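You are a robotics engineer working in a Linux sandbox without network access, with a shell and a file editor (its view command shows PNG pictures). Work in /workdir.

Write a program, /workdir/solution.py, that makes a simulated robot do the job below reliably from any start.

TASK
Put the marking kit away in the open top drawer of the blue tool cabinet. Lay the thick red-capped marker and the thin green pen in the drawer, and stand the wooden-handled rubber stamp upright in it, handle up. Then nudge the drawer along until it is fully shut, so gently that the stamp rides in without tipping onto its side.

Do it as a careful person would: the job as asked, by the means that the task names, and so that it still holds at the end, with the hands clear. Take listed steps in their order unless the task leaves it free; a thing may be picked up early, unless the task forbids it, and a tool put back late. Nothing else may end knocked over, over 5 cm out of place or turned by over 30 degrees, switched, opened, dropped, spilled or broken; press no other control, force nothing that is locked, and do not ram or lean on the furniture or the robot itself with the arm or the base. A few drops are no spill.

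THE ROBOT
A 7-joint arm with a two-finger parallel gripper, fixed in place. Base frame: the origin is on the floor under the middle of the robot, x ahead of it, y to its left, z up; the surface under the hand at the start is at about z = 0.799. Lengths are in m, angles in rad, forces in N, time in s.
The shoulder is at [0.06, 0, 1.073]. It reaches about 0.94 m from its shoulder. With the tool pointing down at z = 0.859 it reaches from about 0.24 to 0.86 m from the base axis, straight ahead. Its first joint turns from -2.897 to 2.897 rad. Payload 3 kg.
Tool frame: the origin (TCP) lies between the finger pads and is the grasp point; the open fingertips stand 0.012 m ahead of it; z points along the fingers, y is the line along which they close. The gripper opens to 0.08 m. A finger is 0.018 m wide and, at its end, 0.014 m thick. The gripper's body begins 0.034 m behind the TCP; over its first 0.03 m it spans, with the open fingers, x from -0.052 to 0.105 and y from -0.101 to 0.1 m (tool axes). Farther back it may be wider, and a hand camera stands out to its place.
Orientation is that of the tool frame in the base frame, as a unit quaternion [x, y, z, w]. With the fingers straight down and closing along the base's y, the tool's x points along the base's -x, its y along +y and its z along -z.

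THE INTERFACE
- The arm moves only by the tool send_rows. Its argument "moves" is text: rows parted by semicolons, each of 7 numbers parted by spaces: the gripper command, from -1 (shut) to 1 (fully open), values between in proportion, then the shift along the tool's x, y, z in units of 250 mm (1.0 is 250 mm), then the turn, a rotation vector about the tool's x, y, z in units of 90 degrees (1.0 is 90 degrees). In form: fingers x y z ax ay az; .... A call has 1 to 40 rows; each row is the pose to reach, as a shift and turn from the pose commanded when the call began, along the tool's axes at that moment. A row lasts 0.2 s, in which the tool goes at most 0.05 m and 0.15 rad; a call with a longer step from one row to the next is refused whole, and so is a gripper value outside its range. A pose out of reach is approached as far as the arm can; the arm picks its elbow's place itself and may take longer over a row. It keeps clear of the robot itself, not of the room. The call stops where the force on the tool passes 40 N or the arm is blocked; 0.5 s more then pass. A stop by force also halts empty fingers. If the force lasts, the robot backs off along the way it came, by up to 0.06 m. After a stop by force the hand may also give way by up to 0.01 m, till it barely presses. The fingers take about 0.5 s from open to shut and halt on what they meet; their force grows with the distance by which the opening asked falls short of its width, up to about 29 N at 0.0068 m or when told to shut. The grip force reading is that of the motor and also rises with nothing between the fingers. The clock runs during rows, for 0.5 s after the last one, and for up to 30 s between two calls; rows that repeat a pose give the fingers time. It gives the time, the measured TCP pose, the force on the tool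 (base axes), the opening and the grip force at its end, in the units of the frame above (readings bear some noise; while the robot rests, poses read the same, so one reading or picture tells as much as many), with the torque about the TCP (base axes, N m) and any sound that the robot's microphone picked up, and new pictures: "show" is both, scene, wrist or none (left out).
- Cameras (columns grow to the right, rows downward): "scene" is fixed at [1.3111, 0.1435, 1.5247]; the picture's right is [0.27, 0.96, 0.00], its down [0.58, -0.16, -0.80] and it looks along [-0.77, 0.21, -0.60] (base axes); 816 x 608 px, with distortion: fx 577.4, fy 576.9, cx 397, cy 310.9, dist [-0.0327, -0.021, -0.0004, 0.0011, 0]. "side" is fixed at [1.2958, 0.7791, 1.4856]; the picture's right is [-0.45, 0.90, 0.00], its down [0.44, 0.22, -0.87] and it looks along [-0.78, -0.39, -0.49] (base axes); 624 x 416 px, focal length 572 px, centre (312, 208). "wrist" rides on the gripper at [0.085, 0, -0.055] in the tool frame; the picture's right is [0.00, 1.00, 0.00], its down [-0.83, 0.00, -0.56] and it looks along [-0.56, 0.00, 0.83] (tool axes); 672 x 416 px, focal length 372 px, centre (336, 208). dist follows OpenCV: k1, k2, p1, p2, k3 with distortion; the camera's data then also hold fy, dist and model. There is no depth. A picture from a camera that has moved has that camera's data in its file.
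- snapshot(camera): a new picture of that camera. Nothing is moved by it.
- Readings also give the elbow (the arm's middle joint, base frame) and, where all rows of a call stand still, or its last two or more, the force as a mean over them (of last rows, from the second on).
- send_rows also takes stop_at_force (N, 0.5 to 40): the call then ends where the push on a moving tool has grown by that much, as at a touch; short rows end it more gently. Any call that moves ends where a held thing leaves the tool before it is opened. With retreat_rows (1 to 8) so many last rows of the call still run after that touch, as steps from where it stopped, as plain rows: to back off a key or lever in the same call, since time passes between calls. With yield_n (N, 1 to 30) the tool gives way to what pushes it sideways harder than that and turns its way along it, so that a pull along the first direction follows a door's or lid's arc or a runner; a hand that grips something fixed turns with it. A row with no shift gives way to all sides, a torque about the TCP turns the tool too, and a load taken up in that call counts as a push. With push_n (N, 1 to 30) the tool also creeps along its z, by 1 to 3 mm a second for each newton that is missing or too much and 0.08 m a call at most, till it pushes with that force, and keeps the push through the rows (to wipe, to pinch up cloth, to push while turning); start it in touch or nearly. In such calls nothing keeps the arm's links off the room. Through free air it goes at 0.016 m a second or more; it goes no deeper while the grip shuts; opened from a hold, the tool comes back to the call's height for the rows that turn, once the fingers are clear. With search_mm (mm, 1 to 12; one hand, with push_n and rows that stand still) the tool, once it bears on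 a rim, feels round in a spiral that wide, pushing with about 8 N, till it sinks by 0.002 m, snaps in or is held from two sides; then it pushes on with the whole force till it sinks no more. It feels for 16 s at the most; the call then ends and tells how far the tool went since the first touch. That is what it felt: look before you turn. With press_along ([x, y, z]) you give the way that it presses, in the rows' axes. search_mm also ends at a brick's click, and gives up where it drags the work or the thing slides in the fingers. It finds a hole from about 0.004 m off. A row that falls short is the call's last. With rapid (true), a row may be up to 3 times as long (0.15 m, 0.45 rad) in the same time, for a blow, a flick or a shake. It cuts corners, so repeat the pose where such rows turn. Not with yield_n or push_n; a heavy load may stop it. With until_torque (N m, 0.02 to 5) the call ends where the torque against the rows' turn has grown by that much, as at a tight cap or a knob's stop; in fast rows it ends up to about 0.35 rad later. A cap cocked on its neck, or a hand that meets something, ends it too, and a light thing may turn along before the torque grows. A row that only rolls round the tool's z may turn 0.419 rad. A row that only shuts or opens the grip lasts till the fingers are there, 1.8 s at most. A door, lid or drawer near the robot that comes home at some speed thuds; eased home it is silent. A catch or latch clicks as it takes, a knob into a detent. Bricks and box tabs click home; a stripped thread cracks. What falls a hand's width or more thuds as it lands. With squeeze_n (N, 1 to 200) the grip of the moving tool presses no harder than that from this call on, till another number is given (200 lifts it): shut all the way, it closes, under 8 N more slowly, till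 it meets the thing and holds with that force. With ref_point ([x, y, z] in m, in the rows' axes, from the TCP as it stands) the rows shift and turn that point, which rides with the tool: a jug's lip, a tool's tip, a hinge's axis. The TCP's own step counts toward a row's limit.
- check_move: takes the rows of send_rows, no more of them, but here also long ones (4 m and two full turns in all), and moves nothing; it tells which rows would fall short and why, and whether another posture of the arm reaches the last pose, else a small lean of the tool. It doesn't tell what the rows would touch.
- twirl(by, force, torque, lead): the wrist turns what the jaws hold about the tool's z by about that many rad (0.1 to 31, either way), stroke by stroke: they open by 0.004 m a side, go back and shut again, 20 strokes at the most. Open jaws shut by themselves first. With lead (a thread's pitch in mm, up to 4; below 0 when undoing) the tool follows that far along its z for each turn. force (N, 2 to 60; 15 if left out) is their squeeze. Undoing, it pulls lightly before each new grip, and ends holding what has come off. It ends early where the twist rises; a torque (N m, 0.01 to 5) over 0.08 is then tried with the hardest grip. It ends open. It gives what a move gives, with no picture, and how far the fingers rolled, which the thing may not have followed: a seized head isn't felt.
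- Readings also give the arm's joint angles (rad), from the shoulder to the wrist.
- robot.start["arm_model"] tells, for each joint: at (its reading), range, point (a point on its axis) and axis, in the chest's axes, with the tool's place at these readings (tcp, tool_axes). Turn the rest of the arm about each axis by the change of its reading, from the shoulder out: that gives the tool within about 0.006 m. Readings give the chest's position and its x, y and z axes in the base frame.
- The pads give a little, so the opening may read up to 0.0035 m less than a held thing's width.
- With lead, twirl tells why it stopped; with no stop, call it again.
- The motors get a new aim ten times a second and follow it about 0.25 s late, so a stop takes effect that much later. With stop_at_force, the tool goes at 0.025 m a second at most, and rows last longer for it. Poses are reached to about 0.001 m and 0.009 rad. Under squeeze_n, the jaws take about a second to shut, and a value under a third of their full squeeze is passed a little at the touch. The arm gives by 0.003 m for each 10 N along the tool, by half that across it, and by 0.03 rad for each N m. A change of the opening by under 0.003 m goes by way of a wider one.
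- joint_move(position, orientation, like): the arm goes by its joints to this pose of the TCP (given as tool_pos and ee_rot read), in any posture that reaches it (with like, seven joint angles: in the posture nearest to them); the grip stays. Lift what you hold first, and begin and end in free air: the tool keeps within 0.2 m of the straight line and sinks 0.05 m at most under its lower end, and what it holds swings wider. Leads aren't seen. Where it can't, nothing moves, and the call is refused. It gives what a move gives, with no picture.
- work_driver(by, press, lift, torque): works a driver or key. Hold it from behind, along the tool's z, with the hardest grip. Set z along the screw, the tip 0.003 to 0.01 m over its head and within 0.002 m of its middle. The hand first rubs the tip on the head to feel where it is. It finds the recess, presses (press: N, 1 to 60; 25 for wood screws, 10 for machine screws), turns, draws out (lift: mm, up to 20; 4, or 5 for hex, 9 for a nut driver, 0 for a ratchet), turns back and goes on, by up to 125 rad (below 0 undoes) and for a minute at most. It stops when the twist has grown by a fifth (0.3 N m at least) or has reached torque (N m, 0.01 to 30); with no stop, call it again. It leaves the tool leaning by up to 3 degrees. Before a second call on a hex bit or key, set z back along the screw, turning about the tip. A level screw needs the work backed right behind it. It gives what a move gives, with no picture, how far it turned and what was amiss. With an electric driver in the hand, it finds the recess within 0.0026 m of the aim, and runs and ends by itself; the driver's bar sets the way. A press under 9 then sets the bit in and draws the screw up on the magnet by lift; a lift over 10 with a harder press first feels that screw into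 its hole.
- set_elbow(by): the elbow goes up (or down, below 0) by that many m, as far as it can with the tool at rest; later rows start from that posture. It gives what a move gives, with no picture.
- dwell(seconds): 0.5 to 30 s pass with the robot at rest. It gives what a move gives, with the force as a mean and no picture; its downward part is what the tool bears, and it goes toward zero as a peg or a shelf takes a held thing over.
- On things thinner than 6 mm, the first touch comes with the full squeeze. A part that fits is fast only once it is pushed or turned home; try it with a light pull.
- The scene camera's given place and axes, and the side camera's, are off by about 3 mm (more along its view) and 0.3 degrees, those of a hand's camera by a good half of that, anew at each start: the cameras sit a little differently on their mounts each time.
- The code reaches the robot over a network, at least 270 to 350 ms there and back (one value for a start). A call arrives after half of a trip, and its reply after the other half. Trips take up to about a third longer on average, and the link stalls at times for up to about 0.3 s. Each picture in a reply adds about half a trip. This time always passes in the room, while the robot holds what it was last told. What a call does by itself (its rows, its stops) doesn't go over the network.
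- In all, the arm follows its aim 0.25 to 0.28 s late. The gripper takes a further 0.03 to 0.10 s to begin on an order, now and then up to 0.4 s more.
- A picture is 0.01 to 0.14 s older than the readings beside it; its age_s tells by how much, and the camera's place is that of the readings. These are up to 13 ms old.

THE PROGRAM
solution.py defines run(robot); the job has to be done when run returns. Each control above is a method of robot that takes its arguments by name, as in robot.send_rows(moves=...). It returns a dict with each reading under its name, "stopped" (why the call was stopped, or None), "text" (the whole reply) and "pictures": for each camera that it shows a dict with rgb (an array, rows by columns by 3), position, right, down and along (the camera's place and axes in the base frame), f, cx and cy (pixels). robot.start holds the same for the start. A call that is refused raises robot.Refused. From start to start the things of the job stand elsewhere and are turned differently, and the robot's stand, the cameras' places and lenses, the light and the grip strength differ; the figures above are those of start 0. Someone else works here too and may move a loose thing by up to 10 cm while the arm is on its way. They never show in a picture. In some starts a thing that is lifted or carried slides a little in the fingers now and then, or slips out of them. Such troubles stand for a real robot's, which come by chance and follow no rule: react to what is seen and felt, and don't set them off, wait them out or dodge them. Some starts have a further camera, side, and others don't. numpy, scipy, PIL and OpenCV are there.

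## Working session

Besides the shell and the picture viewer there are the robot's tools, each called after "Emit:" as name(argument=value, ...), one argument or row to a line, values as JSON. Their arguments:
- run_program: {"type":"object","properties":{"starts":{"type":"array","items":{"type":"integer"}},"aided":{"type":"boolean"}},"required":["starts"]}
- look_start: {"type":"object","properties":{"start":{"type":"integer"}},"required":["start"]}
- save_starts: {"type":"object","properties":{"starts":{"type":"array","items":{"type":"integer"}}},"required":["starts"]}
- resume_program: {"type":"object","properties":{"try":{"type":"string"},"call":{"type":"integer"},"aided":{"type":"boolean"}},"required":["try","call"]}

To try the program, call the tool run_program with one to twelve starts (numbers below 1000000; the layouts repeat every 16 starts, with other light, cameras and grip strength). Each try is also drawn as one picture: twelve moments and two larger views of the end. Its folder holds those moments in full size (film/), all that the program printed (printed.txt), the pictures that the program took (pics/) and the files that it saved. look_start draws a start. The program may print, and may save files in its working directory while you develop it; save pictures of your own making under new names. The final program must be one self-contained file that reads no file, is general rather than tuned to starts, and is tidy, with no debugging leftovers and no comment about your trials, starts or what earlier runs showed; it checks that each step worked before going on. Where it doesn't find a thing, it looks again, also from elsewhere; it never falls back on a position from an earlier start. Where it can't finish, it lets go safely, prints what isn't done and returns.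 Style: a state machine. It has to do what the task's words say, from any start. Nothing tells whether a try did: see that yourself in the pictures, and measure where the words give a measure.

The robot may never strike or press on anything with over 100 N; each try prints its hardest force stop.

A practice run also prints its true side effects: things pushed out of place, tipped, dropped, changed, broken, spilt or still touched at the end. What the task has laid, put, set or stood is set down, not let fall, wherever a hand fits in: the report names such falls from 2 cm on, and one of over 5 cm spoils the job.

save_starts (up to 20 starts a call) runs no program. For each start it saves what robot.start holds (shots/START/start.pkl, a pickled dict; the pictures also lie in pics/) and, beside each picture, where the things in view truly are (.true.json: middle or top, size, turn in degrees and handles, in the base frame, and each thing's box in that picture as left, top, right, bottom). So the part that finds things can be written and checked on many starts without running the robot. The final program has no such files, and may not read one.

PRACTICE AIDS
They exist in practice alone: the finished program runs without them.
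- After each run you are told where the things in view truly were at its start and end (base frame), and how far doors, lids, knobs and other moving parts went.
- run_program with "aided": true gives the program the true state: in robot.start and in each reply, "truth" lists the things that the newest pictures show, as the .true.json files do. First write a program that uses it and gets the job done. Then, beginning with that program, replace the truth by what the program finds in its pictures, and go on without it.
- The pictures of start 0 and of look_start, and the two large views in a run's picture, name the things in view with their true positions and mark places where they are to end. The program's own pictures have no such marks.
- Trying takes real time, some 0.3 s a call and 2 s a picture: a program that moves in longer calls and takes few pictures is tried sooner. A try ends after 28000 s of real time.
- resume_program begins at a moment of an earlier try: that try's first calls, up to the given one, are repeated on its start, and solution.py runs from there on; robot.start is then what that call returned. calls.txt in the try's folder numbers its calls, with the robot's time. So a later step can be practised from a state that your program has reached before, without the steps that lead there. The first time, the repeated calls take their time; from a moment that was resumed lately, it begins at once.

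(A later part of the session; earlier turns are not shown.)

View /workdir/dev/m_wrist.jpg

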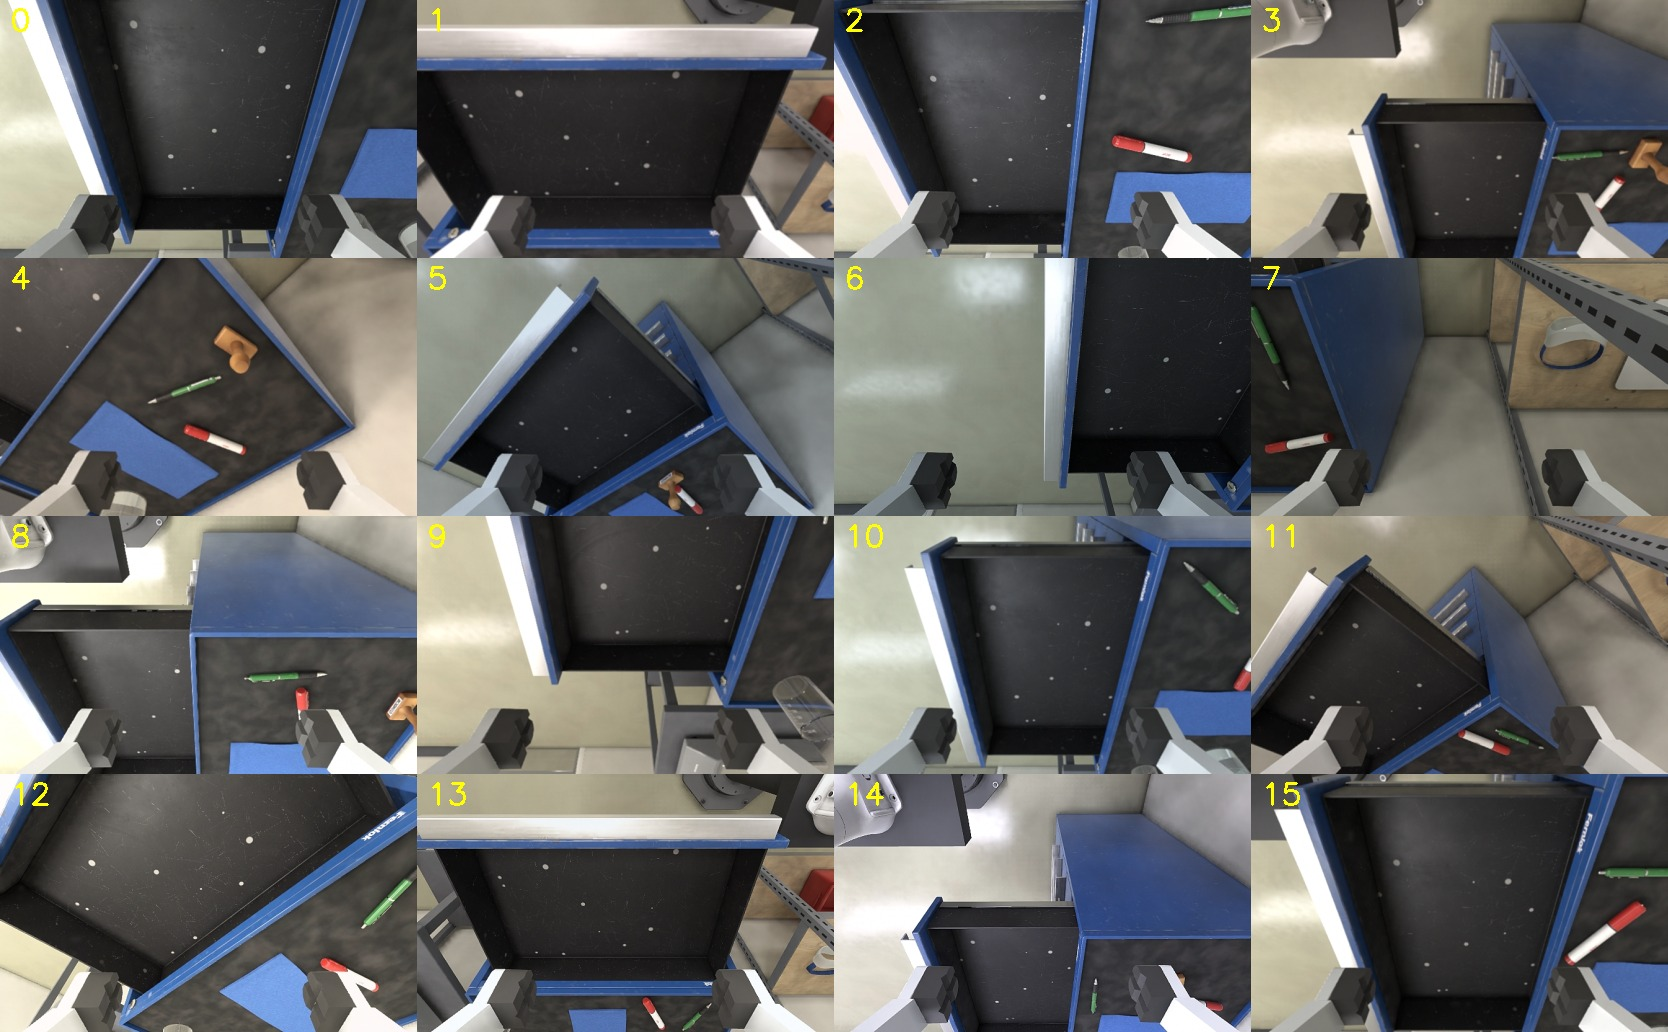

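View /workdir/dev/m_side.jpg

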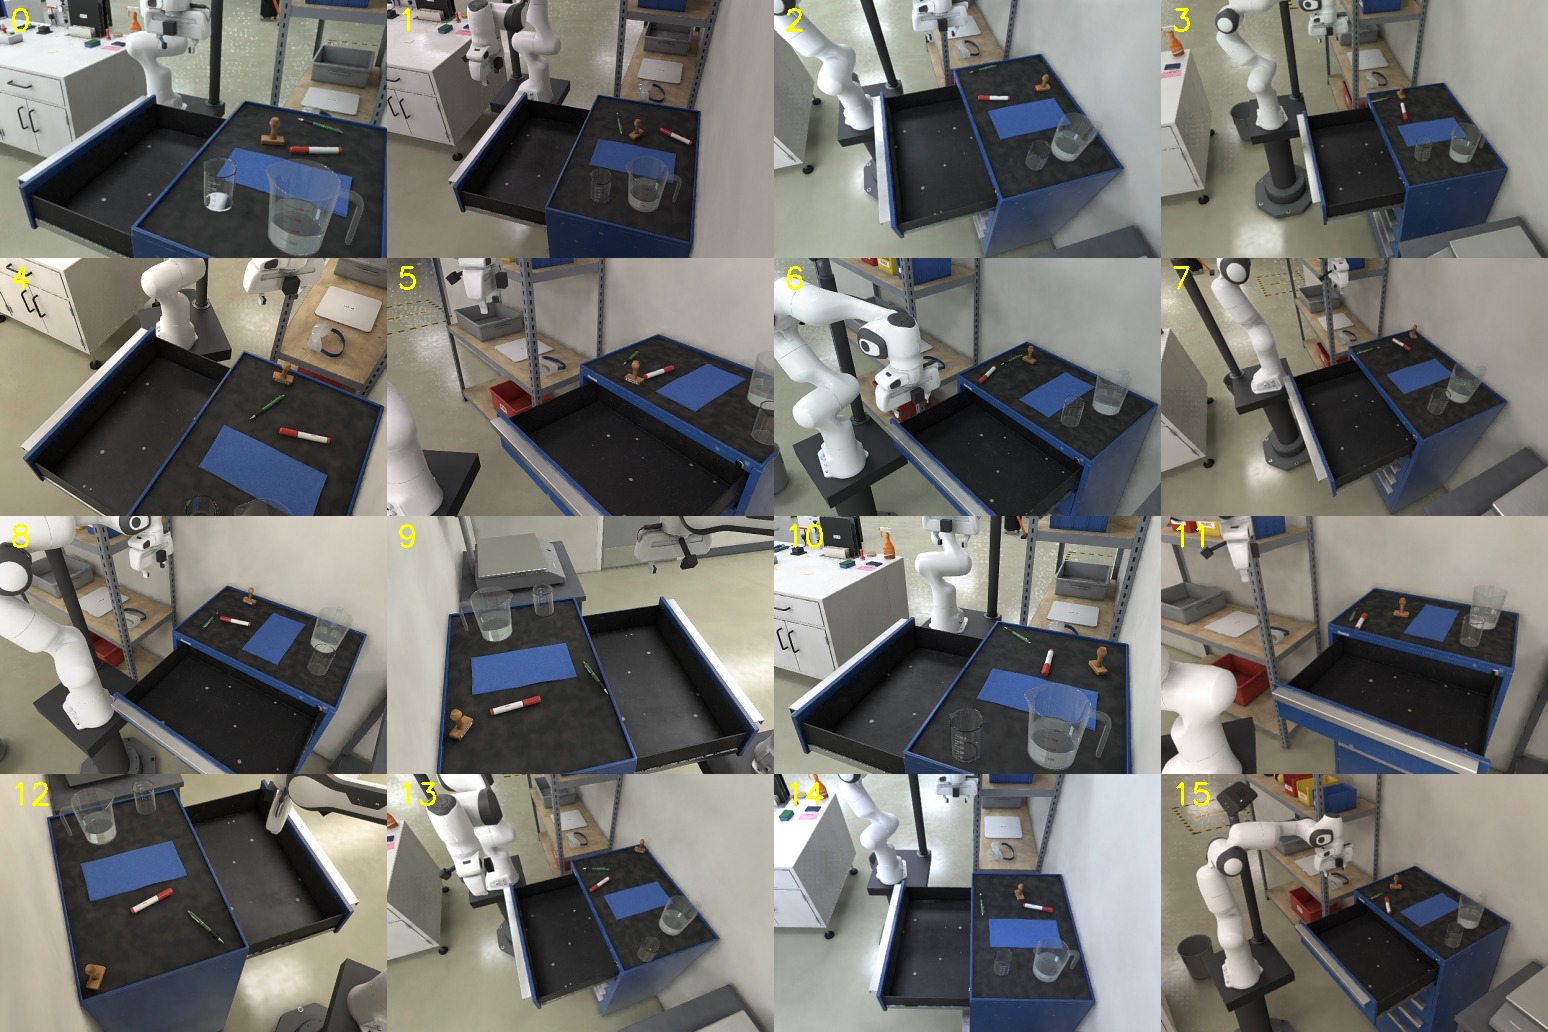

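```bash
cd /workdir; cat > dev/lib.py <<'EOF'
import pickle, json, numpy as np, cv2, glob
def load(i):
    s=pickle.load(open(f'/workdir/shots/{i}/start.pkl','rb'))
    T={}
    for c in ['scene','side','wrist']:
        try:
            for t in json.load(open(f'/workdir/shots/{i}/pics/000_{c}.true.json'))['things']:
                T.setdefault(t['name'],t)
        except FileNotFoundError: pass
    return s,T
def cabframe(T):
    d=T['top tool cabinet drawer inside']
    a=np.radians(d['yaw'])
    R=np.array([[np.cos(a),-np.sin(a),0],[np.sin(a),np.cos(a),0],[0,0,1]])
    return np.array([d['top'][0],d['top'][1],0.]),R
def project(p,P):
    P=np.asarray(P,float)-p['position']
    z=P@p['along']; x=P@p['right']/z; y=P@p['down']/z
    if 'dist' in p:
        k1,k2,p1,p2,k3=p['dist']; r=np.minimum(x*x+y*y,1.5)
        g=1+k1*r+k2*r*r+k3*r**3
        x,y=x*g+2*p1*x*y+p2*(r+2*x*x), y*g+p1*(r+2*y*y)+2*p2*x*y
    u=np.where(z>0.02,p['f']*x+p['cx'],-1e4); v=np.where(z>0.02,p.get('fy',p['f'])*y+p['cy'],-1e4)
    return np.stack([u,v],-1)
def sample(p,P):
    uv=project(p,P).astype(np.float32)
    im=cv2.remap(p['rgb'],uv[...,0],uv[...,1],cv2.INTER_LINEAR)
    H,W=p['rgb'].shape[:2]
    ok=(uv[...,0]>=0)&(uv[...,0]<=W-1)&(uv[...,1]>=0)&(uv[...,1]<=H-1)
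    return im,ok
EOF
cat > dev/ortho.py <<'EOF'
import sys; sys.path.insert(0,'/workdir/dev')
from lib import *
S=[load(i) for i in range(16)]
def merged(fn):
    acc=[];
    for s,T in S:
        o,R=cabframe(T)
        for c in ['scene','side','wrist']:
            im,ok=sample(s['pictures'][c],fn@R.T+o)
            im=im.astype(np.float32); im[~ok]=np.nan; acc.append(im)
    return np.nan_to_num(np.nanmedian(np.array(acc),0)).astype(np.uint8)
xs=np.arange(-0.45,0.45,0.002); ys=np.arange(0.7,-0.35,-0.002)
X,Y=np.meshgrid(xs,ys)
out=[]
for z in [0.92,0.96,0.97]:
    im=merged(np.stack([X,Y,np.full_like(X,z)],-1))[:,:,::-1].copy()
    im=np.clip(im*1.5,0,255).astype(np.uint8)
    for x in np.arange(-0.4,0.45,0.1):
        u=int(round((x+0.45)/0.002)); cv2.line(im,(u,0),(u,8),(0,255,255)); cv2.putText(im,f'{x:.1f}',(u-10,20),0,0.35,(0,255,255))
    for y in np.arange(-0.3,0.7,0.1):
        v=int(round((0.7-y)/0.002)); cv2.line(im,(0,v),(8,v),(0,255,255)); cv2.putText(im,f'{y:.1f}',(10,v+3),0,0.35,(0,255,255))
    out.append(im)
cv2.imwrite('/workdir/dev/o.png',np.hstack(out))
EOF
python3 dev/ortho.py 2>/dev/null; python3 - <<'EOF'
import sys; sys.path.insert(0,'/workdir/dev')
from lib import *
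np.set_printoptions(precision=3,suppress=True)
for i in range(16):
    s,T=load(i); o,R=cabframe(T)
    loc=lambda p:(np.array(p)-o)@R
    print(i,'shoulder',loc([0.06,0,0])[:2],'tcp',loc(s['tool_pos']),*[f"{n[:3]} {loc(T[n]['centre'])[:2]} r={np.hypot(T[n]['centre'][0]-.06,T[n]['centre'][1]):.2f}" for n in ['marker pen','pen','rubber stamp']])
EOF
```

```text
0 shoulder [-0.49  -0.299] tcp [-0.151 -0.016  1.187] mar [-0.119  0.419] r=0.81 pen [-0.275  0.407] r=0.74 rub [-0.116  0.303] r=0.71
1 shoulder [-0.55  -0.239] tcp [-0.064 -0.224  1.163] mar [-0.14  0.51] r=0.85 pen [-0.168  0.277] r=0.64 rub [-0.108  0.358] r=0.74
2 shoulder [-0.34  -0.349] tcp [-0.261  0.086  1.208] mar [-0.108  0.265] r=0.66 pen [-0.307  0.278] r=0.63 rub [-0.11   0.497] r=0.88
3 shoulder [-0.49  -0.399] tcp [-0.476 -0.032  1.247] mar [-0.143  0.287] r=0.77 pen [-0.27  0.22] r=0.66 rub [-0.277  0.319] r=0.75
4 shoulder [-0.457 -0.207] tcp [-0.302  0.227  1.242] mar [-0.124  0.428] r=0.72 pen [-0.166  0.299] r=0.58 rub [-0.289  0.299] r=0.53
5 shoulder [-0.308 -0.507] tcp [-0.356 -0.168  1.257] mar [-0.11  0.32] r=0.85 pen [-0.26   0.337] r=0.84 rub [-0.134  0.213] r=0.74
6 shoulder [-0.39  -0.399] tcp [-0.066 -0.258  1.167] mar [-0.253  0.241] r=0.65 pen [-0.273  0.415] r=0.82 rub [-0.212  0.472] r=0.89
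7 shoulder [-0.5   -0.289] tcp [-0.54   0.176  1.22 ] mar [-0.231  0.429] r=0.77 pen [-0.263  0.235] r=0.58 rub [-0.278  0.549] r=0.87
8 shoulder [-0.44  -0.249] tcp [-0.433  0.168  1.211] mar [-0.154  0.355] r=0.67 pen [-0.248  0.302] r=0.58 rub [-0.177  0.536] r=0.83
9 shoulder [-0.34  -0.349] tcp [ 0.048 -0.063  1.236] mar [-0.116  0.404] r=0.79 pen [-0.066  0.169] r=0.59 rub [-0.153  0.545] r=0.91
10 shoulder [-0.59  -0.199] tcp [-0.312 -0.029  1.251] mar [-0.13   0.367] r=0.73 pen [-0.27   0.235] r=0.54 rub [-0.156  0.512] r=0.83
11 shoulder [-0.358 -0.457] tcp [-0.47  -0.107  1.227] mar [-0.227  0.218] r=0.69 pen [-0.289  0.272] r=0.73 rub [-0.107  0.361] r=0.86
12 shoulder [-0.557 -0.206] tcp [-0.11  -0.02   1.192] mar [-0.107  0.349] r=0.71 pen [-0.235  0.23 ] r=0.54 rub [-0.284  0.547] r=0.80
13 shoulder [-0.55  -0.239] tcp [-0.044 -0.263  1.248] mar [-0.121  0.228] r=0.63 pen [-0.235  0.25 ] r=0.58 rub [-0.292  0.553] r=0.83
14 shoulder [-0.54  -0.349] tcp [-0.56   0.06   1.246] mar [-0.11   0.447] r=0.90 pen [-0.135  0.189] r=0.67 rub [-0.188  0.369] r=0.80
15 shoulder [-0.29  -0.549] tcp [-0.271 -0.02   1.179] mar [-0.116  0.2  ] r=0.77 pen [-0.221  0.231] r=0.78 rub [-0.23   0.349] r=0.90
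```

View /workdir/dev/o.png

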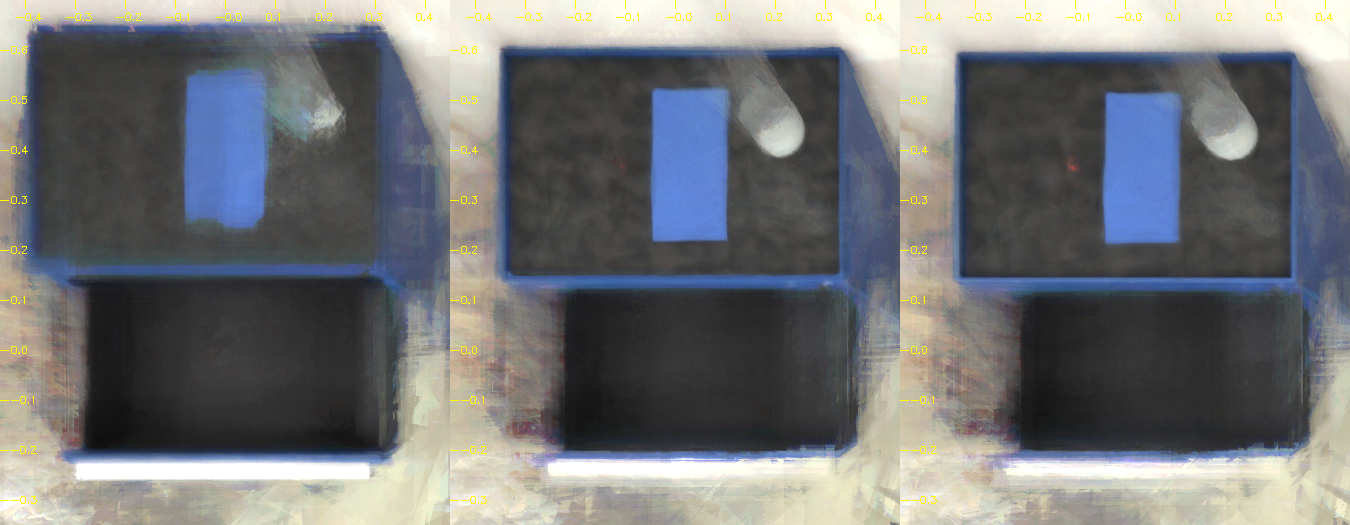

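```bash
cd /workdir; cat > dev/sect.py <<'EOF'
import sys; sys.path.insert(0,'/workdir/dev')
from lib import *
S=[load(i) for i in range(16)]
def section(ar,br,along,mk,res=0.0005):
    a=np.arange(*ar,res); b=np.arange(br[1],br[0],-res)
    A,B=np.meshgrid(a,b)
    acc=np.zeros(A.shape); 
    for s,T in S:
        o,R=cabframe(T)
        for c in ['scene','side','wrist']:
            ims=[];oks=[]
            for t in along:
                im,ok=sample(s['pictures'][c],mk(A,B,t)@R.T+o); ims.append(im.astype(np.float32)); oks.append(ok)
            ok=np.all(oks,0)
            im=np.log(np.median(ims,0)+20)
            g=np.sqrt((cv2.Sobel(im,cv2.CV_32F,1,0)**2+cv2.Sobel(im,cv2.CV_32F,0,1)**2).sum(-1))
            g*=cv2.erode(ok.astype(np.uint8),np.ones((5,5)))
            acc+=np.minimum(g/ (np.percentile(g,99)+1e-3),1)
    im=cv2.applyColorMap((255*acc/acc.max()).astype(np.uint8),cv2.COLORMAP_INFERNO)
    im=cv2.resize(im,None,fx=2,fy=2)
    for x in np.arange(np.ceil(ar[0]*100)/100,ar[1],0.02):
        u=int(round((x-ar[0])/res*2)); cv2.line(im,(u,0),(u,im.shape[0]),(80,80,80)); cv2.putText(im,f'{x:.2f}',(u-15,12),0,0.4,(255,255,0))
    for y in np.arange(np.ceil(br[0]*100)/100,br[1],0.02):
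        v=int(round((br[1]-y)/res*2)); cv2.line(im,(0,v),(im.shape[1],v),(80,80,80)); cv2.putText(im,f'{y:.2f}',(2,v+3),0,0.4,(255,255,0))
    return im
yz=lambda A,B,t:np.stack([np.full_like(A,t),A,B],-1)
xz=lambda A,B,t:np.stack([A,np.full_like(A,t),B],-1)
r1=[section((-0.28,-0.16),(0.86,0.96),[-.15,-.05,.05],yz),section((0.08,0.20),(0.90,1.0),[-.15,-.1,0.0],yz),section((0.54,0.66),(0.90,1.0),[-.25,-.15,-.1],yz)]
r2=[section((-0.40,-0.28),(0.90,1.0),[.25,.35,.45],xz),section((0.28,0.40),(0.90,1.0),[.25,.3,.35],xz),section((-0.36,-0.24),(0.84,0.94),[-.1,0,.05],xz)]
c=lambda r:np.hstack([i[:400,:480] for i in r])
cv2.imwrite('/workdir/dev/o.png',np.vstack([c(r1),c(r2)]))
EOF
python3 dev/sect.py
```

```text
(no output)
```

View /workdir/dev/o.png

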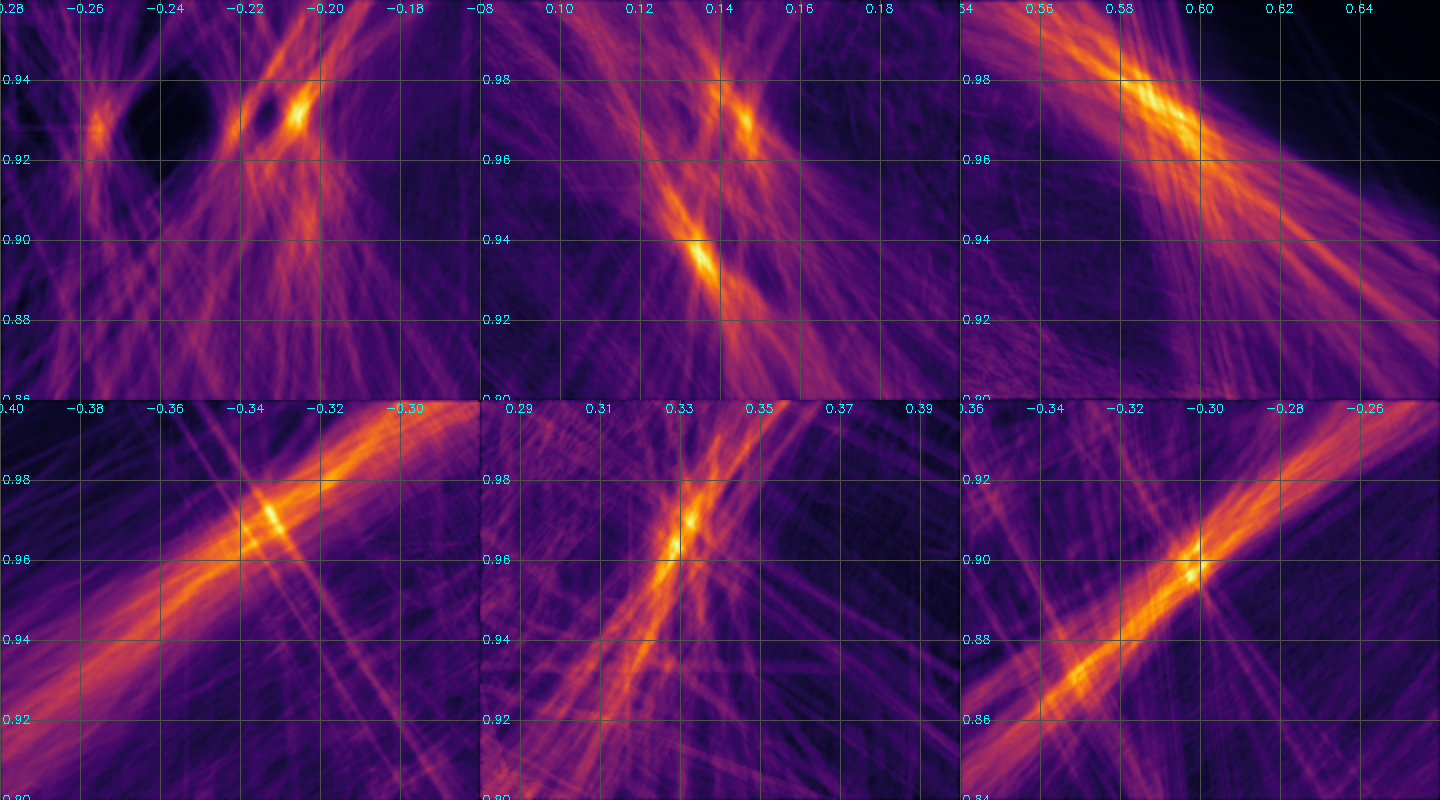

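```bash
cd /workdir; cat > dev/ortho2.py <<'EOF'
import sys; sys.path.insert(0,'/workdir/dev')
from lib import *
S=[load(i) for i in range(16)]
def merged(fn):
    acc=[];
    for s,T in S:
        o,R=cabframe(T)
        for c in ['scene','side','wrist']:
            im,ok=sample(s['pictures'][c],fn@R.T+o)
            im=im.astype(np.float32); im[~ok]=np.nan; acc.append(im)
    return np.nan_to_num(np.nanmedian(np.array(acc),0)).astype(np.uint8)
r=0.003
a=np.arange(-0.1,0.8,r); b=np.arange(1.6,0.4,-r)
A,B=np.meshgrid(a,b)
out=[]
for x in [-0.44,-0.47,-0.50,-0.53,-0.56]:
    im=merged(np.stack([np.full_like(A,x),A,B],-1))[:,:,::-1].copy()
    cv2.putText(im,f'x={x}',(100,50),0,0.6,(0,255,255))
    for t in np.arange(0,0.8,0.1):
        u=int(round((t+0.1)/r)); cv2.line(im,(u,0),(u,8),(0,255,255)); cv2.putText(im,f'{t:.1f}',(u-10,20),0,0.35,(0,255,255))
    for y in np.arange(0.5,1.6,0.1):
        v=int(round((1.6-y)/r)); cv2.line(im,(0,v),(8,v),(0,255,255)); cv2.putText(im,f'{y:.1f}',(10,v+3),0,0.35,(0,255,255))
    out.append(im)
cv2.imwrite('/workdir/dev/o.png',np.hstack(out))
# wall from floor line seen by wrist of start 7
s,T=S[7];o,R=cabframe(T);p=s['pictures']['wrist']
for uv in [(300,128),(370,128)]:
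    d=p['along']+p['right']*(uv[0]-p['cx'])/p['f']+p['down']*(uv[1]-p['cy'])/p['f']
    P=p['position']+d*(0-p['position'][2])/d[2]; print((P-o)@R)
EOF
python3 dev/ortho2.py 2>/dev/null
```

```text
[-0.4108902  0.6093649  0.       ]
[-0.6644213   0.60949724  0.        ]
```

View /workdir/dev/o.png

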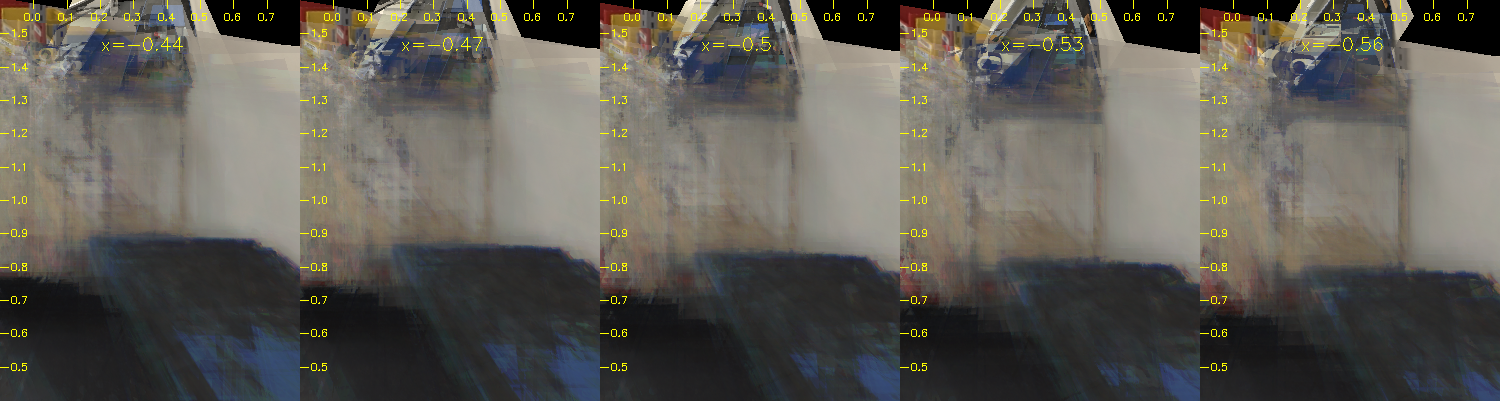

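```bash
cd /workdir; sed -i 's/\[-0.44,-0.47,-0.50,-0.53,-0.56\]/[-0.62,-0.65,-0.68,-0.71,-0.74]/' dev/ortho2.py; python3 dev/ortho2.py 2>/dev/null
```

```text
[-0.4108902  0.6093649  0.       ]
[-0.6644213   0.60949724  0.        ]
```

View /workdir/dev/o.png

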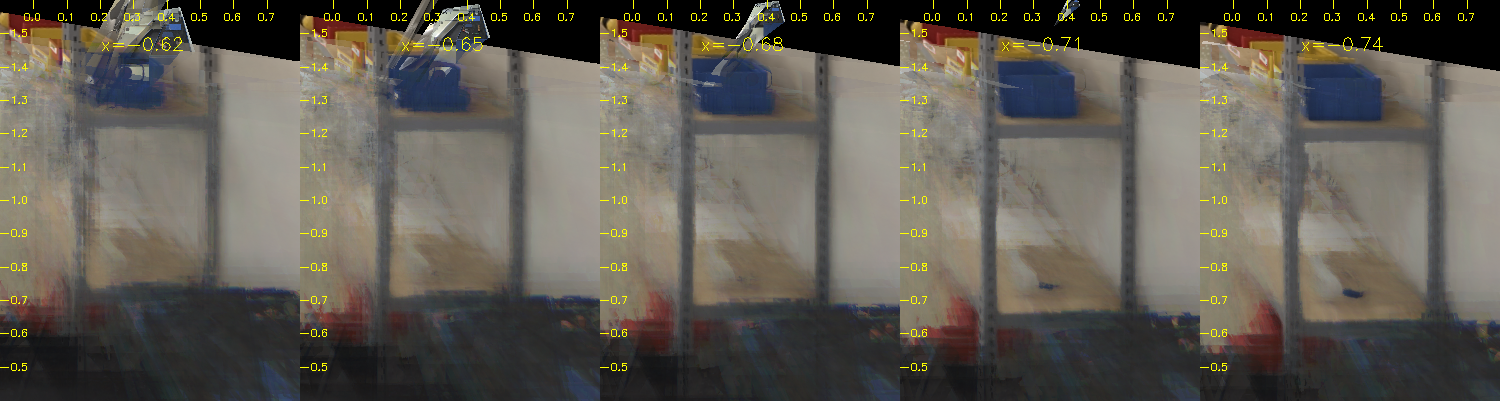

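```bash
cd /workdir; cat > solution.py <<'EOF'
import numpy as np, pickle
from scipy.spatial.transform import Rotation as Rot
R0=np.diag([-1.,1,-1])
def Rz(a): return Rot.from_rotvec([0,0,a]).as_matrix()
class Arm:
    def __init__(s,r): s.r=r; s.last=r.start; s.grip=1; s.log=[]
    def pose(s): return np.array(s.last['tool_pos']),Rot.from_quat(s.last['ee_rot']).as_matrix()
    def go(s,p,R,step=0.03,**k):
        p0,Ra=s.pose(); d=Ra.T@(np.array(p)-p0); w=Rot.from_matrix(Ra.T@R).as_rotvec()
        n=int(max(2,np.ceil(np.linalg.norm(d)/step),np.ceil(np.linalg.norm(w)/0.12)))
        if n>40:
            s.go(p0+Ra@d/2,Ra@Rot.from_rotvec(w/2).as_matrix(),step); return s.go(p,R,step,**k)
        rows=';'.join(' '.join(f'{v:.5f}' for v in [s.grip,*(d*t/.25),*(w*t/(np.pi/2))]) for t in np.arange(1,n+1)/n)
        s.last=s.r.send_rows(moves=rows,**k); s.log.append(s.last)
        print('go',np.round(p,4),'err',np.round(s.pose()[0]-p,4),'t',s.last['t'],s.last['stopped'],s.last['ft_force'],s.last['grip_width'],s.last['joint angles'])
        return s.last
def run(robot):
    a=Arm(robot); T={t['name']:t for t in robot.start['truth']}
    cam=robot.start['pictures']['scene']
    P=np.array([0.55,0.25,1.12])
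    v=P+[0,0,.06]-cam['position']; v/=np.linalg.norm(v)
    az=np.arctan2(-v[1],-v[0])
    r=a.go(P,Rz(az)@R0,show='both'); print(r['text']); print(r.keys(), r['pictures'].keys())
    z=np.array([0,0,-1.]); z=z-v*(z@v); z/=np.linalg.norm(z)
    a.go(P,np.c_[v,np.cross(z,v),z],show='scene')
    a.go(P,np.c_[np.cross(-v,z),-v,z],show='scene')
    s=np.array(T['rubber stamp']['centre'])
    for k,d in [(0.3,0),(1.1,0),(1.9,0),(2.7,0),(3.5,0)]:
        a.go(s+[0,0,0.07],Rz(k)@R0,show='wrist')
    R=Rz(np.radians(108))@R0@Rot.from_rotvec([0,-.7,0]).as_matrix()
    print(R)
    R=Rz(np.radians(108))@R0@Rot.from_rotvec([0,.6,0]).as_matrix()
    print(R)
    for n in ['marker pen','pen']:
        s=np.array(T[n]['centre'])
        a.go(s+[0,0,0.1],Rz(np.radians(T[n]['yaw']+180))@R0,show='wrist')
        a.go(s+[0,0,0.1],Rz(np.radians(T[n]['yaw']+90))@R0,show='wrist')
    r=robot.snapshot(camera='side'); print(r.keys(), r['pictures'].keys(), r['text'])
    print(robot.check_move(moves='1 0 0 0 0 0 0; 1 -2 0 0 0 0 0'))
    pickle.dump(a.log,open('log.pkl','wb'))
EOF
```

```text
(no output)
```

Emit:
run_program(
  starts=[0],
  aided=true,
)

```text
start 0: the program ran to its end; ended at 36 s after 14 calls; force stops 0; side effects: none; picture: runs/002_start0/film.png
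truly, at the start (base frame, m): marker pen middle [0.431, 0.718, 0.969], turned -65.0 degrees; top tool cabinet drawer inside top [0.55, 0.299, 0.799], turned 0.0 degrees; pen middle [0.275, 0.706, 0.965], turned -102.0 degrees; rubber stamp middle [0.434, 0.602, 0.999], turned -72.0 degrees; top tool cabinet drawer middle [0.55, 0.199, 0.841], slid to 0.36 (shut 0.0, open 0.375)
truly, at the end (base frame, m): marker pen middle [0.431, 0.718, 0.969], turned -65.0 degrees; top tool cabinet drawer inside top [0.55, 0.299, 0.799], turned 0.0 degrees; pen middle [0.275, 0.706, 0.965], turned -102.0 degrees; rubber stamp middle [0.434, 0.602, 0.999], turned -72.0 degrees; top tool cabinet drawer middle [0.55, 0.199, 0.841], slid to 0.36 (shut 0.0, open 0.375); polishing cloth middle [0.581, 0.67, 0.961]
truly, parts that move: top tool cabinet drawer slides from 0 (shut) to 375 (open) mm: 360 at the start, 360 to 360 on the way, 360 at the end; second tool cabinet drawer slides from 0 (shut) to 375 (open) mm: 0 at the start, 0 to 0 on the way, 0 at the end
 err [-0.0002 -0.0003  0.001 ] t 17.8 None [0.0, 0.0, -0.6] 0.0799 [0.244, 0.93, 1.286, 1.29, -0.881, 1.517, -0.478]
go [0.434 0.602 1.069] err [-0.0004 -0.0001 -0.0003] t 20.4 None [-0.1, 0.6, 0.4] 0.0799 [0.227, 1.011, 1.386, 1.279, -0.984, 1.574, -1.246]
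go [0.434 0.602 1.069] err [ 0.0006 -0.0001 -0.0006] t 22.9 None [-0.5, 0.4, 0.8] 0.0799 [0.227, 1.068, 1.45, 1.258, -1.049, 1.623, -2.035]
[[ 0.23634923 -0.95105652 -0.19907421]
 [-0.72740815 -0.30901699  0.61268743]
 [-0.64421769  0.         -0.76484219]]
[[ 0.25504273 -0.95105652  0.17448412]
 [-0.78494081 -0.30901699 -0.5370069 ]
 [ 0.56464247  0.         -0.82533561]]
go [0.431 0.718 1.069] err [ 0.0013 -0.0354  0.0001] t 26.1 None [0.4, 0.8, -0.2] 0.0799 [0.84, 1.175, 1.107, 0.419, -0.998, 1.754, -1.236]
go [0.431 0.718 1.069] err [-0.0002 -0.0333  0.0004] t 28.4 None [0.0, -0.9, -0.5] 0.0799 [0.84, 1.114, 0.908, 0.485, -0.798, 1.696, -1.0]
go [0.275 0.706 1.065] err [0.0008 0.     0.0001] t 31.1 None [0.1, 0.1, 0.5] 0.0799 [0.733, 0.857, 0.955, 1.101, -0.674, 1.478, 0.201]
go [0.275 0.706 1.065] err [-0.0001 -0.0001 -0.0003] t 35.0 None [0.2, 0.0, -1.3] 0.0799 [0.834, 0.766, 0.728, 1.121, -0.48, 1.417, 1.689]
dict_keys(['stopped', 'text', 'taken', 'truth', 'pictures']) dict_keys(['side']) taken
{'stopped': None, 'text': 'would fall short: row 2 (row 2: the arm is stretched; short by 0.301 m and 0.0 rad; no clear posture reaches the last pose from here)', 'would fall short': 'row 2 (row 2: the arm is stretched; short by 0.301 m and 0.0 rad; no clear posture reaches the last pose from here)', 'truth': [{'name': 'marker pen', 'centre': [0.431, 0.718, 0.969], 'size': [0.135, 0.02, 0.018], 'yaw': -65.0, 'tilt': 0, 'foot_top_z': [0.96, 0.978]}, {'name': 'top tool cabinet drawer inside', 'top': [0.55, 0.299, 0.799], 'size': [0.6, 0.402], 'yaw': 0.0}, {'name': 'pen', 'centre': [0.275, 0.706, 0.965], 'size': [0.142, 0.012, 0.01], 'yaw': -102.0, 'tilt': 0, 'foot_top_z': [0.96, 0.97]}, {'name': 'rubber stamp', 'centre': [0.434, 0.602, 0.999], 'size': [0.062, 0.03, 0.078], 'yaw':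 -72.0, 'tilt': 0, 'foot_top_z': [0.96, 1.038]}, {'name': 'top tool cabinet drawer', 'centre': [0.55, 0.199, 0.841], 'handles': [[0.55, 0.046, 0.912]], 'moves': 'slides', 'axis': [0.0, -1.0, 0.0], 'now': 0.36, 'shut_open': [0.0, 0.375]}, {'name': 'polishing cloth', 'centre': [0.581, 0.67, 0.961], 'corners': [[0.506, 0.819, 0.961], [0.503, 0.518, 0.961], [0.654, 0.521, 0.961], [0.657, 0.822, 0.961]], 'top_z': 0.966}], 'pictures': {}}
```

```bash
cd /workdir; ls runs/002_start0 runs/002_start0/pics; cut -c1-260 runs/002_start0/printed.txt | head -30; cat runs/002_start0/calls.txt | cut -c1-150; python3 -c "
import pickle
for r in pickle.load(open('runs/002_start0/log.pkl','rb')): print(r['elbow'],r['joint angles'])"
```

```text
runs/002_start0:
calls.txt
film
film.png
log.pkl
pics
printed.txt
solution.py

runs/002_start0/pics:
000_scene.json
000_scene.png
000_side.json
000_side.png
000_wrist.json
000_wrist.png
001_scene.json
001_scene.png
001_wrist.json
001_wrist.png
002_scene.json
002_scene.png
003_scene.json
003_scene.png
004_wrist.json
004_wrist.png
005_wrist.json
005_wrist.png
007_wrist.json
007_wrist.png
008_wrist.json
008_wrist.png
009_wrist.json
009_wrist.png
011_wrist.json
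011_wrist.png
012_wrist.json
012_wrist.png
014_wrist.json
014_wrist.png
015_wrist.json
015_wrist.png
017_side.json
017_side.png
go [0.55 0.25 1.12] err [-0.0002 -0.0002 -0.0004] t 1.9 None [0.0, 0.3, 1.2] 0.0799 [0.548, -0.024, -0.075, 1.969, 0.0, 1.199, 0.606]
t: 1.9
tool_pos: [0.5498, 0.2498, 1.1196]
ee_rot: [0.066, 0.998, 0.0, -0.002]
ft_force: [0.0, 0.3, 1.2]
torque: [-0.04, 0.01, -0.02]
grip_width: 0.0799
gripper_force: 0.0
joint angles: [0.548, -0.024, -0.075, 1.969, 0.0, 1.199, 0.606]
elbow: [0.1276, 0.0356, 1.3908]
joints allow a turn about the tool's z of: [1.396, -4.189]
chest position: [0.0, 0.0002, 1.073]
chest axes: [[1.0, 0.0, 0.0], [0.0, 1.0, 0.0], [0.0, 0.0, 1.0]]
dict_keys(['stopped', 'text', 't', 'tool_pos', 'ee_rot', 'ft_force', 'torque', 'grip_width', 'gripper_force', 'joint angles', 'elbow', "joints allow a turn about the tool's z of", 'chest position', 'chest axes', 'truth', 'pictures']) dict_keys(['scene', 'wrist
go [0.55 0.25 1.12] err [0.0002 0.0003 0.    ] t 4.0 None [0.1, -0.3, 0.1] 0.0799 [0.531, -0.18, -0.005, 2.253, -0.377, 0.764, 0.909]
go [0.55 0.25 1.12] err [ 0.0007 -0.0004 -0.0003] t 8.2 None [-0.3, 0.0, 0.7] 0.0799 [-0.639, -0.412, 1.087, 2.26, 0.183, 0.733, 2.075]
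go [0.434 0.602 1.069] err [-0.0028 -0.0003 -0.001 ] t 12.9 None [-0.8, -1.1, 0.5] 0.0799 [0.314, 0.798, 1.087, 1.307, -0.695, 1.435, 1.045]
go [0.434 0.602 1.069] err [ 0.0005 -0.0002  0.0001] t 15.3 None [0.1, 0.5, 0.1] 0.0799 [0.272, 0.867, 1.194, 1.295, -0.796, 1.475, 0.291]
go [0.434 0.602 1.069] err [-0.0002 -0.0003  0.001 ] t 17.8 None [0.0, 0.0, -0.6] 0.0799 [0.244, 0.93, 1.286, 1.29, -0.881, 1.517, -0.478]
go [0.434 0.602 1.069] err [-0.0004 -0.0001 -0.0003] t 20.4 None [-0.1, 0.6, 0.4] 0.0799 [0.227, 1.011, 1.386, 1.279, -0.984, 1.574, -1.246]
go [0.434 0.602 1.069] err [ 0.0006 -0.0001 -0.0006] t 22.9 None [-0.5, 0.4, 0.8] 0.0799 [0.227, 1.068, 1.45, 1.258, -1.049, 1.623, -2.035]
[[ 0.23634923 -0.95105652 -0.19907421]
 [-0.72740815 -0.30901699  0.61268743]
 [-0.64421769  0.         -0.76484219]]
[[ 0.25504273 -0.95105652  0.17448412]
 [-0.78494081 -0.30901699 -0.5370069 ]
 [ 0.56464247  0.         -0.82533561]]
go [0.431 0.718 1.069] err [ 0.0013 -0.0354  0.0001] t 26.1 None [0.4, 0.8, -0.2] 0.0799 [0.84, 1.175, 1.107, 0.419, -0.998, 1.754, -1.236]
go [0.431 0.718 1.069] err [-0.0002 -0.0333  0.0004] t 28.4 None [0.0, -0.9, -0.5] 0.0799 [0.84, 1.114, 0.908, 0.485, -0.798, 1.696, -1.0]
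go [0.275 0.706 1.065] err [0.0008 0.     0.0001] t 31.1 None [0.1, 0.1, 0.5] 0.0799 [0.733, 0.857, 0.955, 1.101, -0.674, 1.478, 0.201]
1 1.9 s send_rows
2 4.0 s send_rows
3 8.2 s send_rows
4 12.9 s send_rows
5 15.3 s send_rows
6 17.8 s send_rows
7 20.4 s send_rows
8 22.9 s send_rows
9 26.1 s send_rows
10 28.4 s send_rows
11 31.1 s send_rows
12 35.0 s send_rows
13 35.5 s snapshot
14 36.1 s check_move
[0.1276, 0.0356, 1.3908] [0.548, -0.024, -0.075, 1.969, 0.0, 1.199, 0.606]
[0.0804, 0.0106, 1.3978] [0.531, -0.18, -0.005, 2.253, -0.377, 0.764, 0.909]
[0.0296, 0.1153, 1.3793] [-0.639, -0.412, 1.087, 2.26, 0.183, 0.733, 2.075]
[0.2758, 0.1484, 1.2637] [0.314, 0.798, 1.087, 1.307, -0.695, 1.435, 1.045]
[0.2908, 0.1424, 1.2548] [0.272, 0.867, 1.194, 1.295, -0.796, 1.475, 0.291]
[0.2988, 0.1399, 1.2465] [0.244, 0.93, 1.286, 1.29, -0.881, 1.517, -0.478]
[0.311, 0.1428, 1.2284] [0.227, 1.011, 1.386, 1.279, -0.984, 1.574, -1.246]
[0.316, 0.1438, 1.216] [0.227, 1.068, 1.45, 1.258, -1.049, 1.623, -2.035]
[0.2094, 0.2796, 1.1603] [0.84, 1.175, 1.107, 0.419, -0.998, 1.754, -1.236]
[0.2149, 0.2694, 1.1639] [0.84, 1.114, 0.908, 0.485, -0.798, 1.696, -1.0]
[0.214, 0.2316, 1.2435] [0.733, 0.857, 0.955, 1.101, -0.674, 1.478, 0.201]
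[0.1951, 0.232, 1.2572] [0.834, 0.766, 0.728, 1.121, -0.48, 1.417, 1.689]
```

View /workdir/runs/002_start0/film.png

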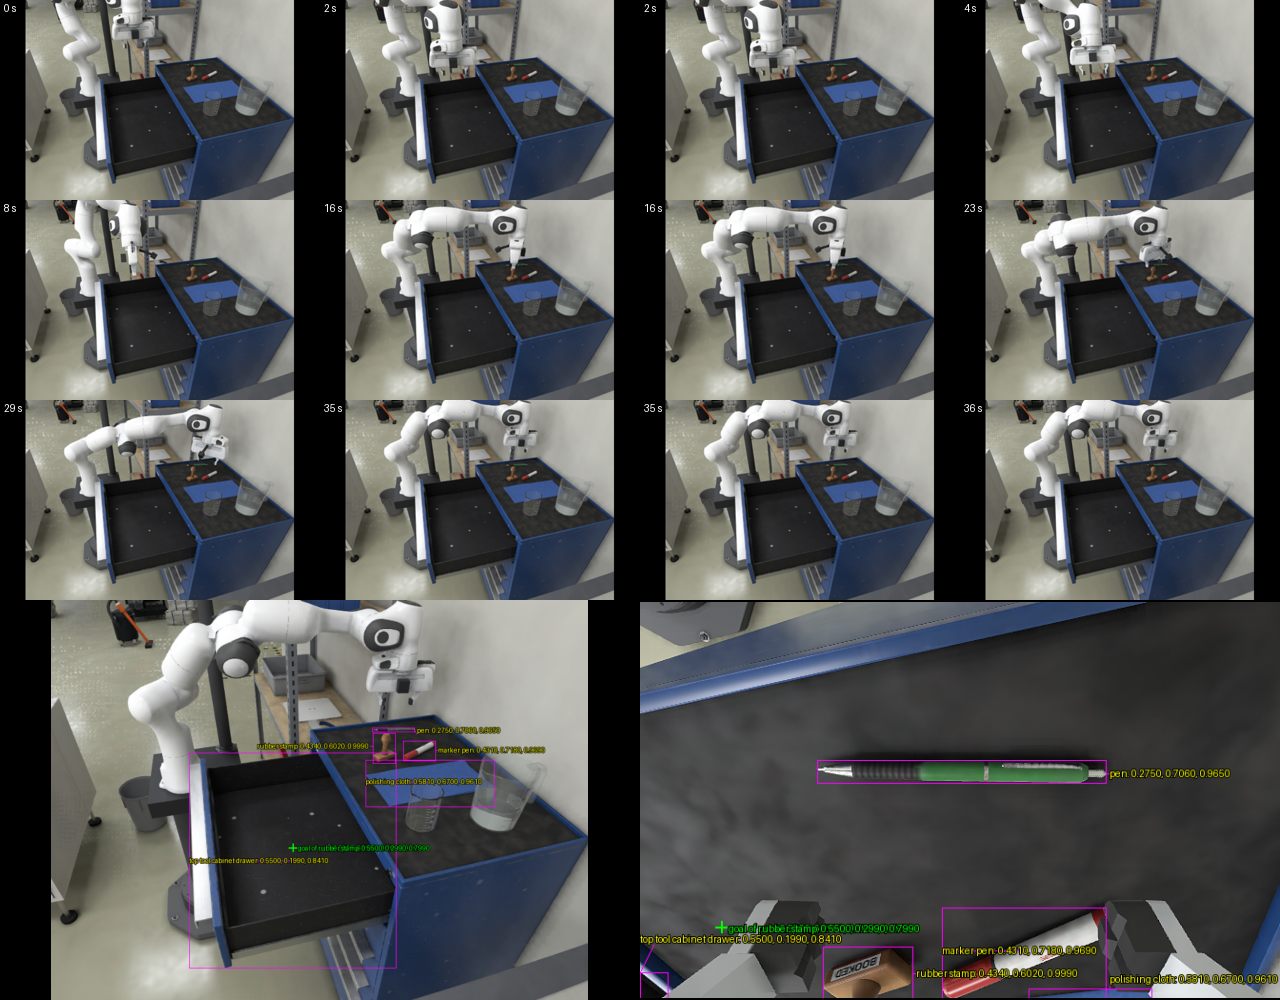

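```bash
cd /workdir; python3 - <<'EOF'
import sys; sys.path.insert(0,'dev')
from lib import *
from scipy.spatial.transform import Rotation as Rot
L=pickle.load(open('runs/002_start0/log.pkl','rb'))
ims=[r['pictures']['wrist']['rgb'][:,:,::-1] for r in L[3:] if 'wrist' in r['pictures']]
cv2.imwrite('dev/o.jpg',np.vstack([np.hstack([ims[0],ims[2]]),np.hstack([ims[3],ims[5]]),np.hstack([ims[6],ims[7]])]),[1,93])
out=[]
for k,ax in [(1,1),(2,0)]:
    r=L[k]; R=Rot.from_quat(r['ee_rot']).as_matrix(); p=np.array(r['tool_pos'])
    res=0.0006
    a=np.arange(-.18,.18,res); b=np.arange(-.3,.04,res); A,B=np.meshgrid(a,b)
    P=np.zeros(A.shape+(3,)); P[...,ax]=A; P[...,2]=B
    im,ok=sample(r['pictures']['scene'],P@R.T+p); im=im[:,:,::-1].copy()
    for t in np.arange(-.16,.17,.04):
        u=int((t+.18)/res); cv2.line(im,(u,0),(u,im.shape[0]),(0,120,120)); cv2.putText(im,f'{t:.2f}',(u-15,12),0,0.4,(0,255,255))
    for t in np.arange(-.28,.04,.04):
        v=int((t+.3)/res); cv2.line(im,(0,v),(im.shape[1],v),(0,120,120)); cv2.putText(im,f'{t:.2f}',(0,v),0,0.4,(0,255,255))
    out.append(im)
cv2.imwrite('dev/o.png',np.hstack(out))
EOF
```

```text
(no output)
```

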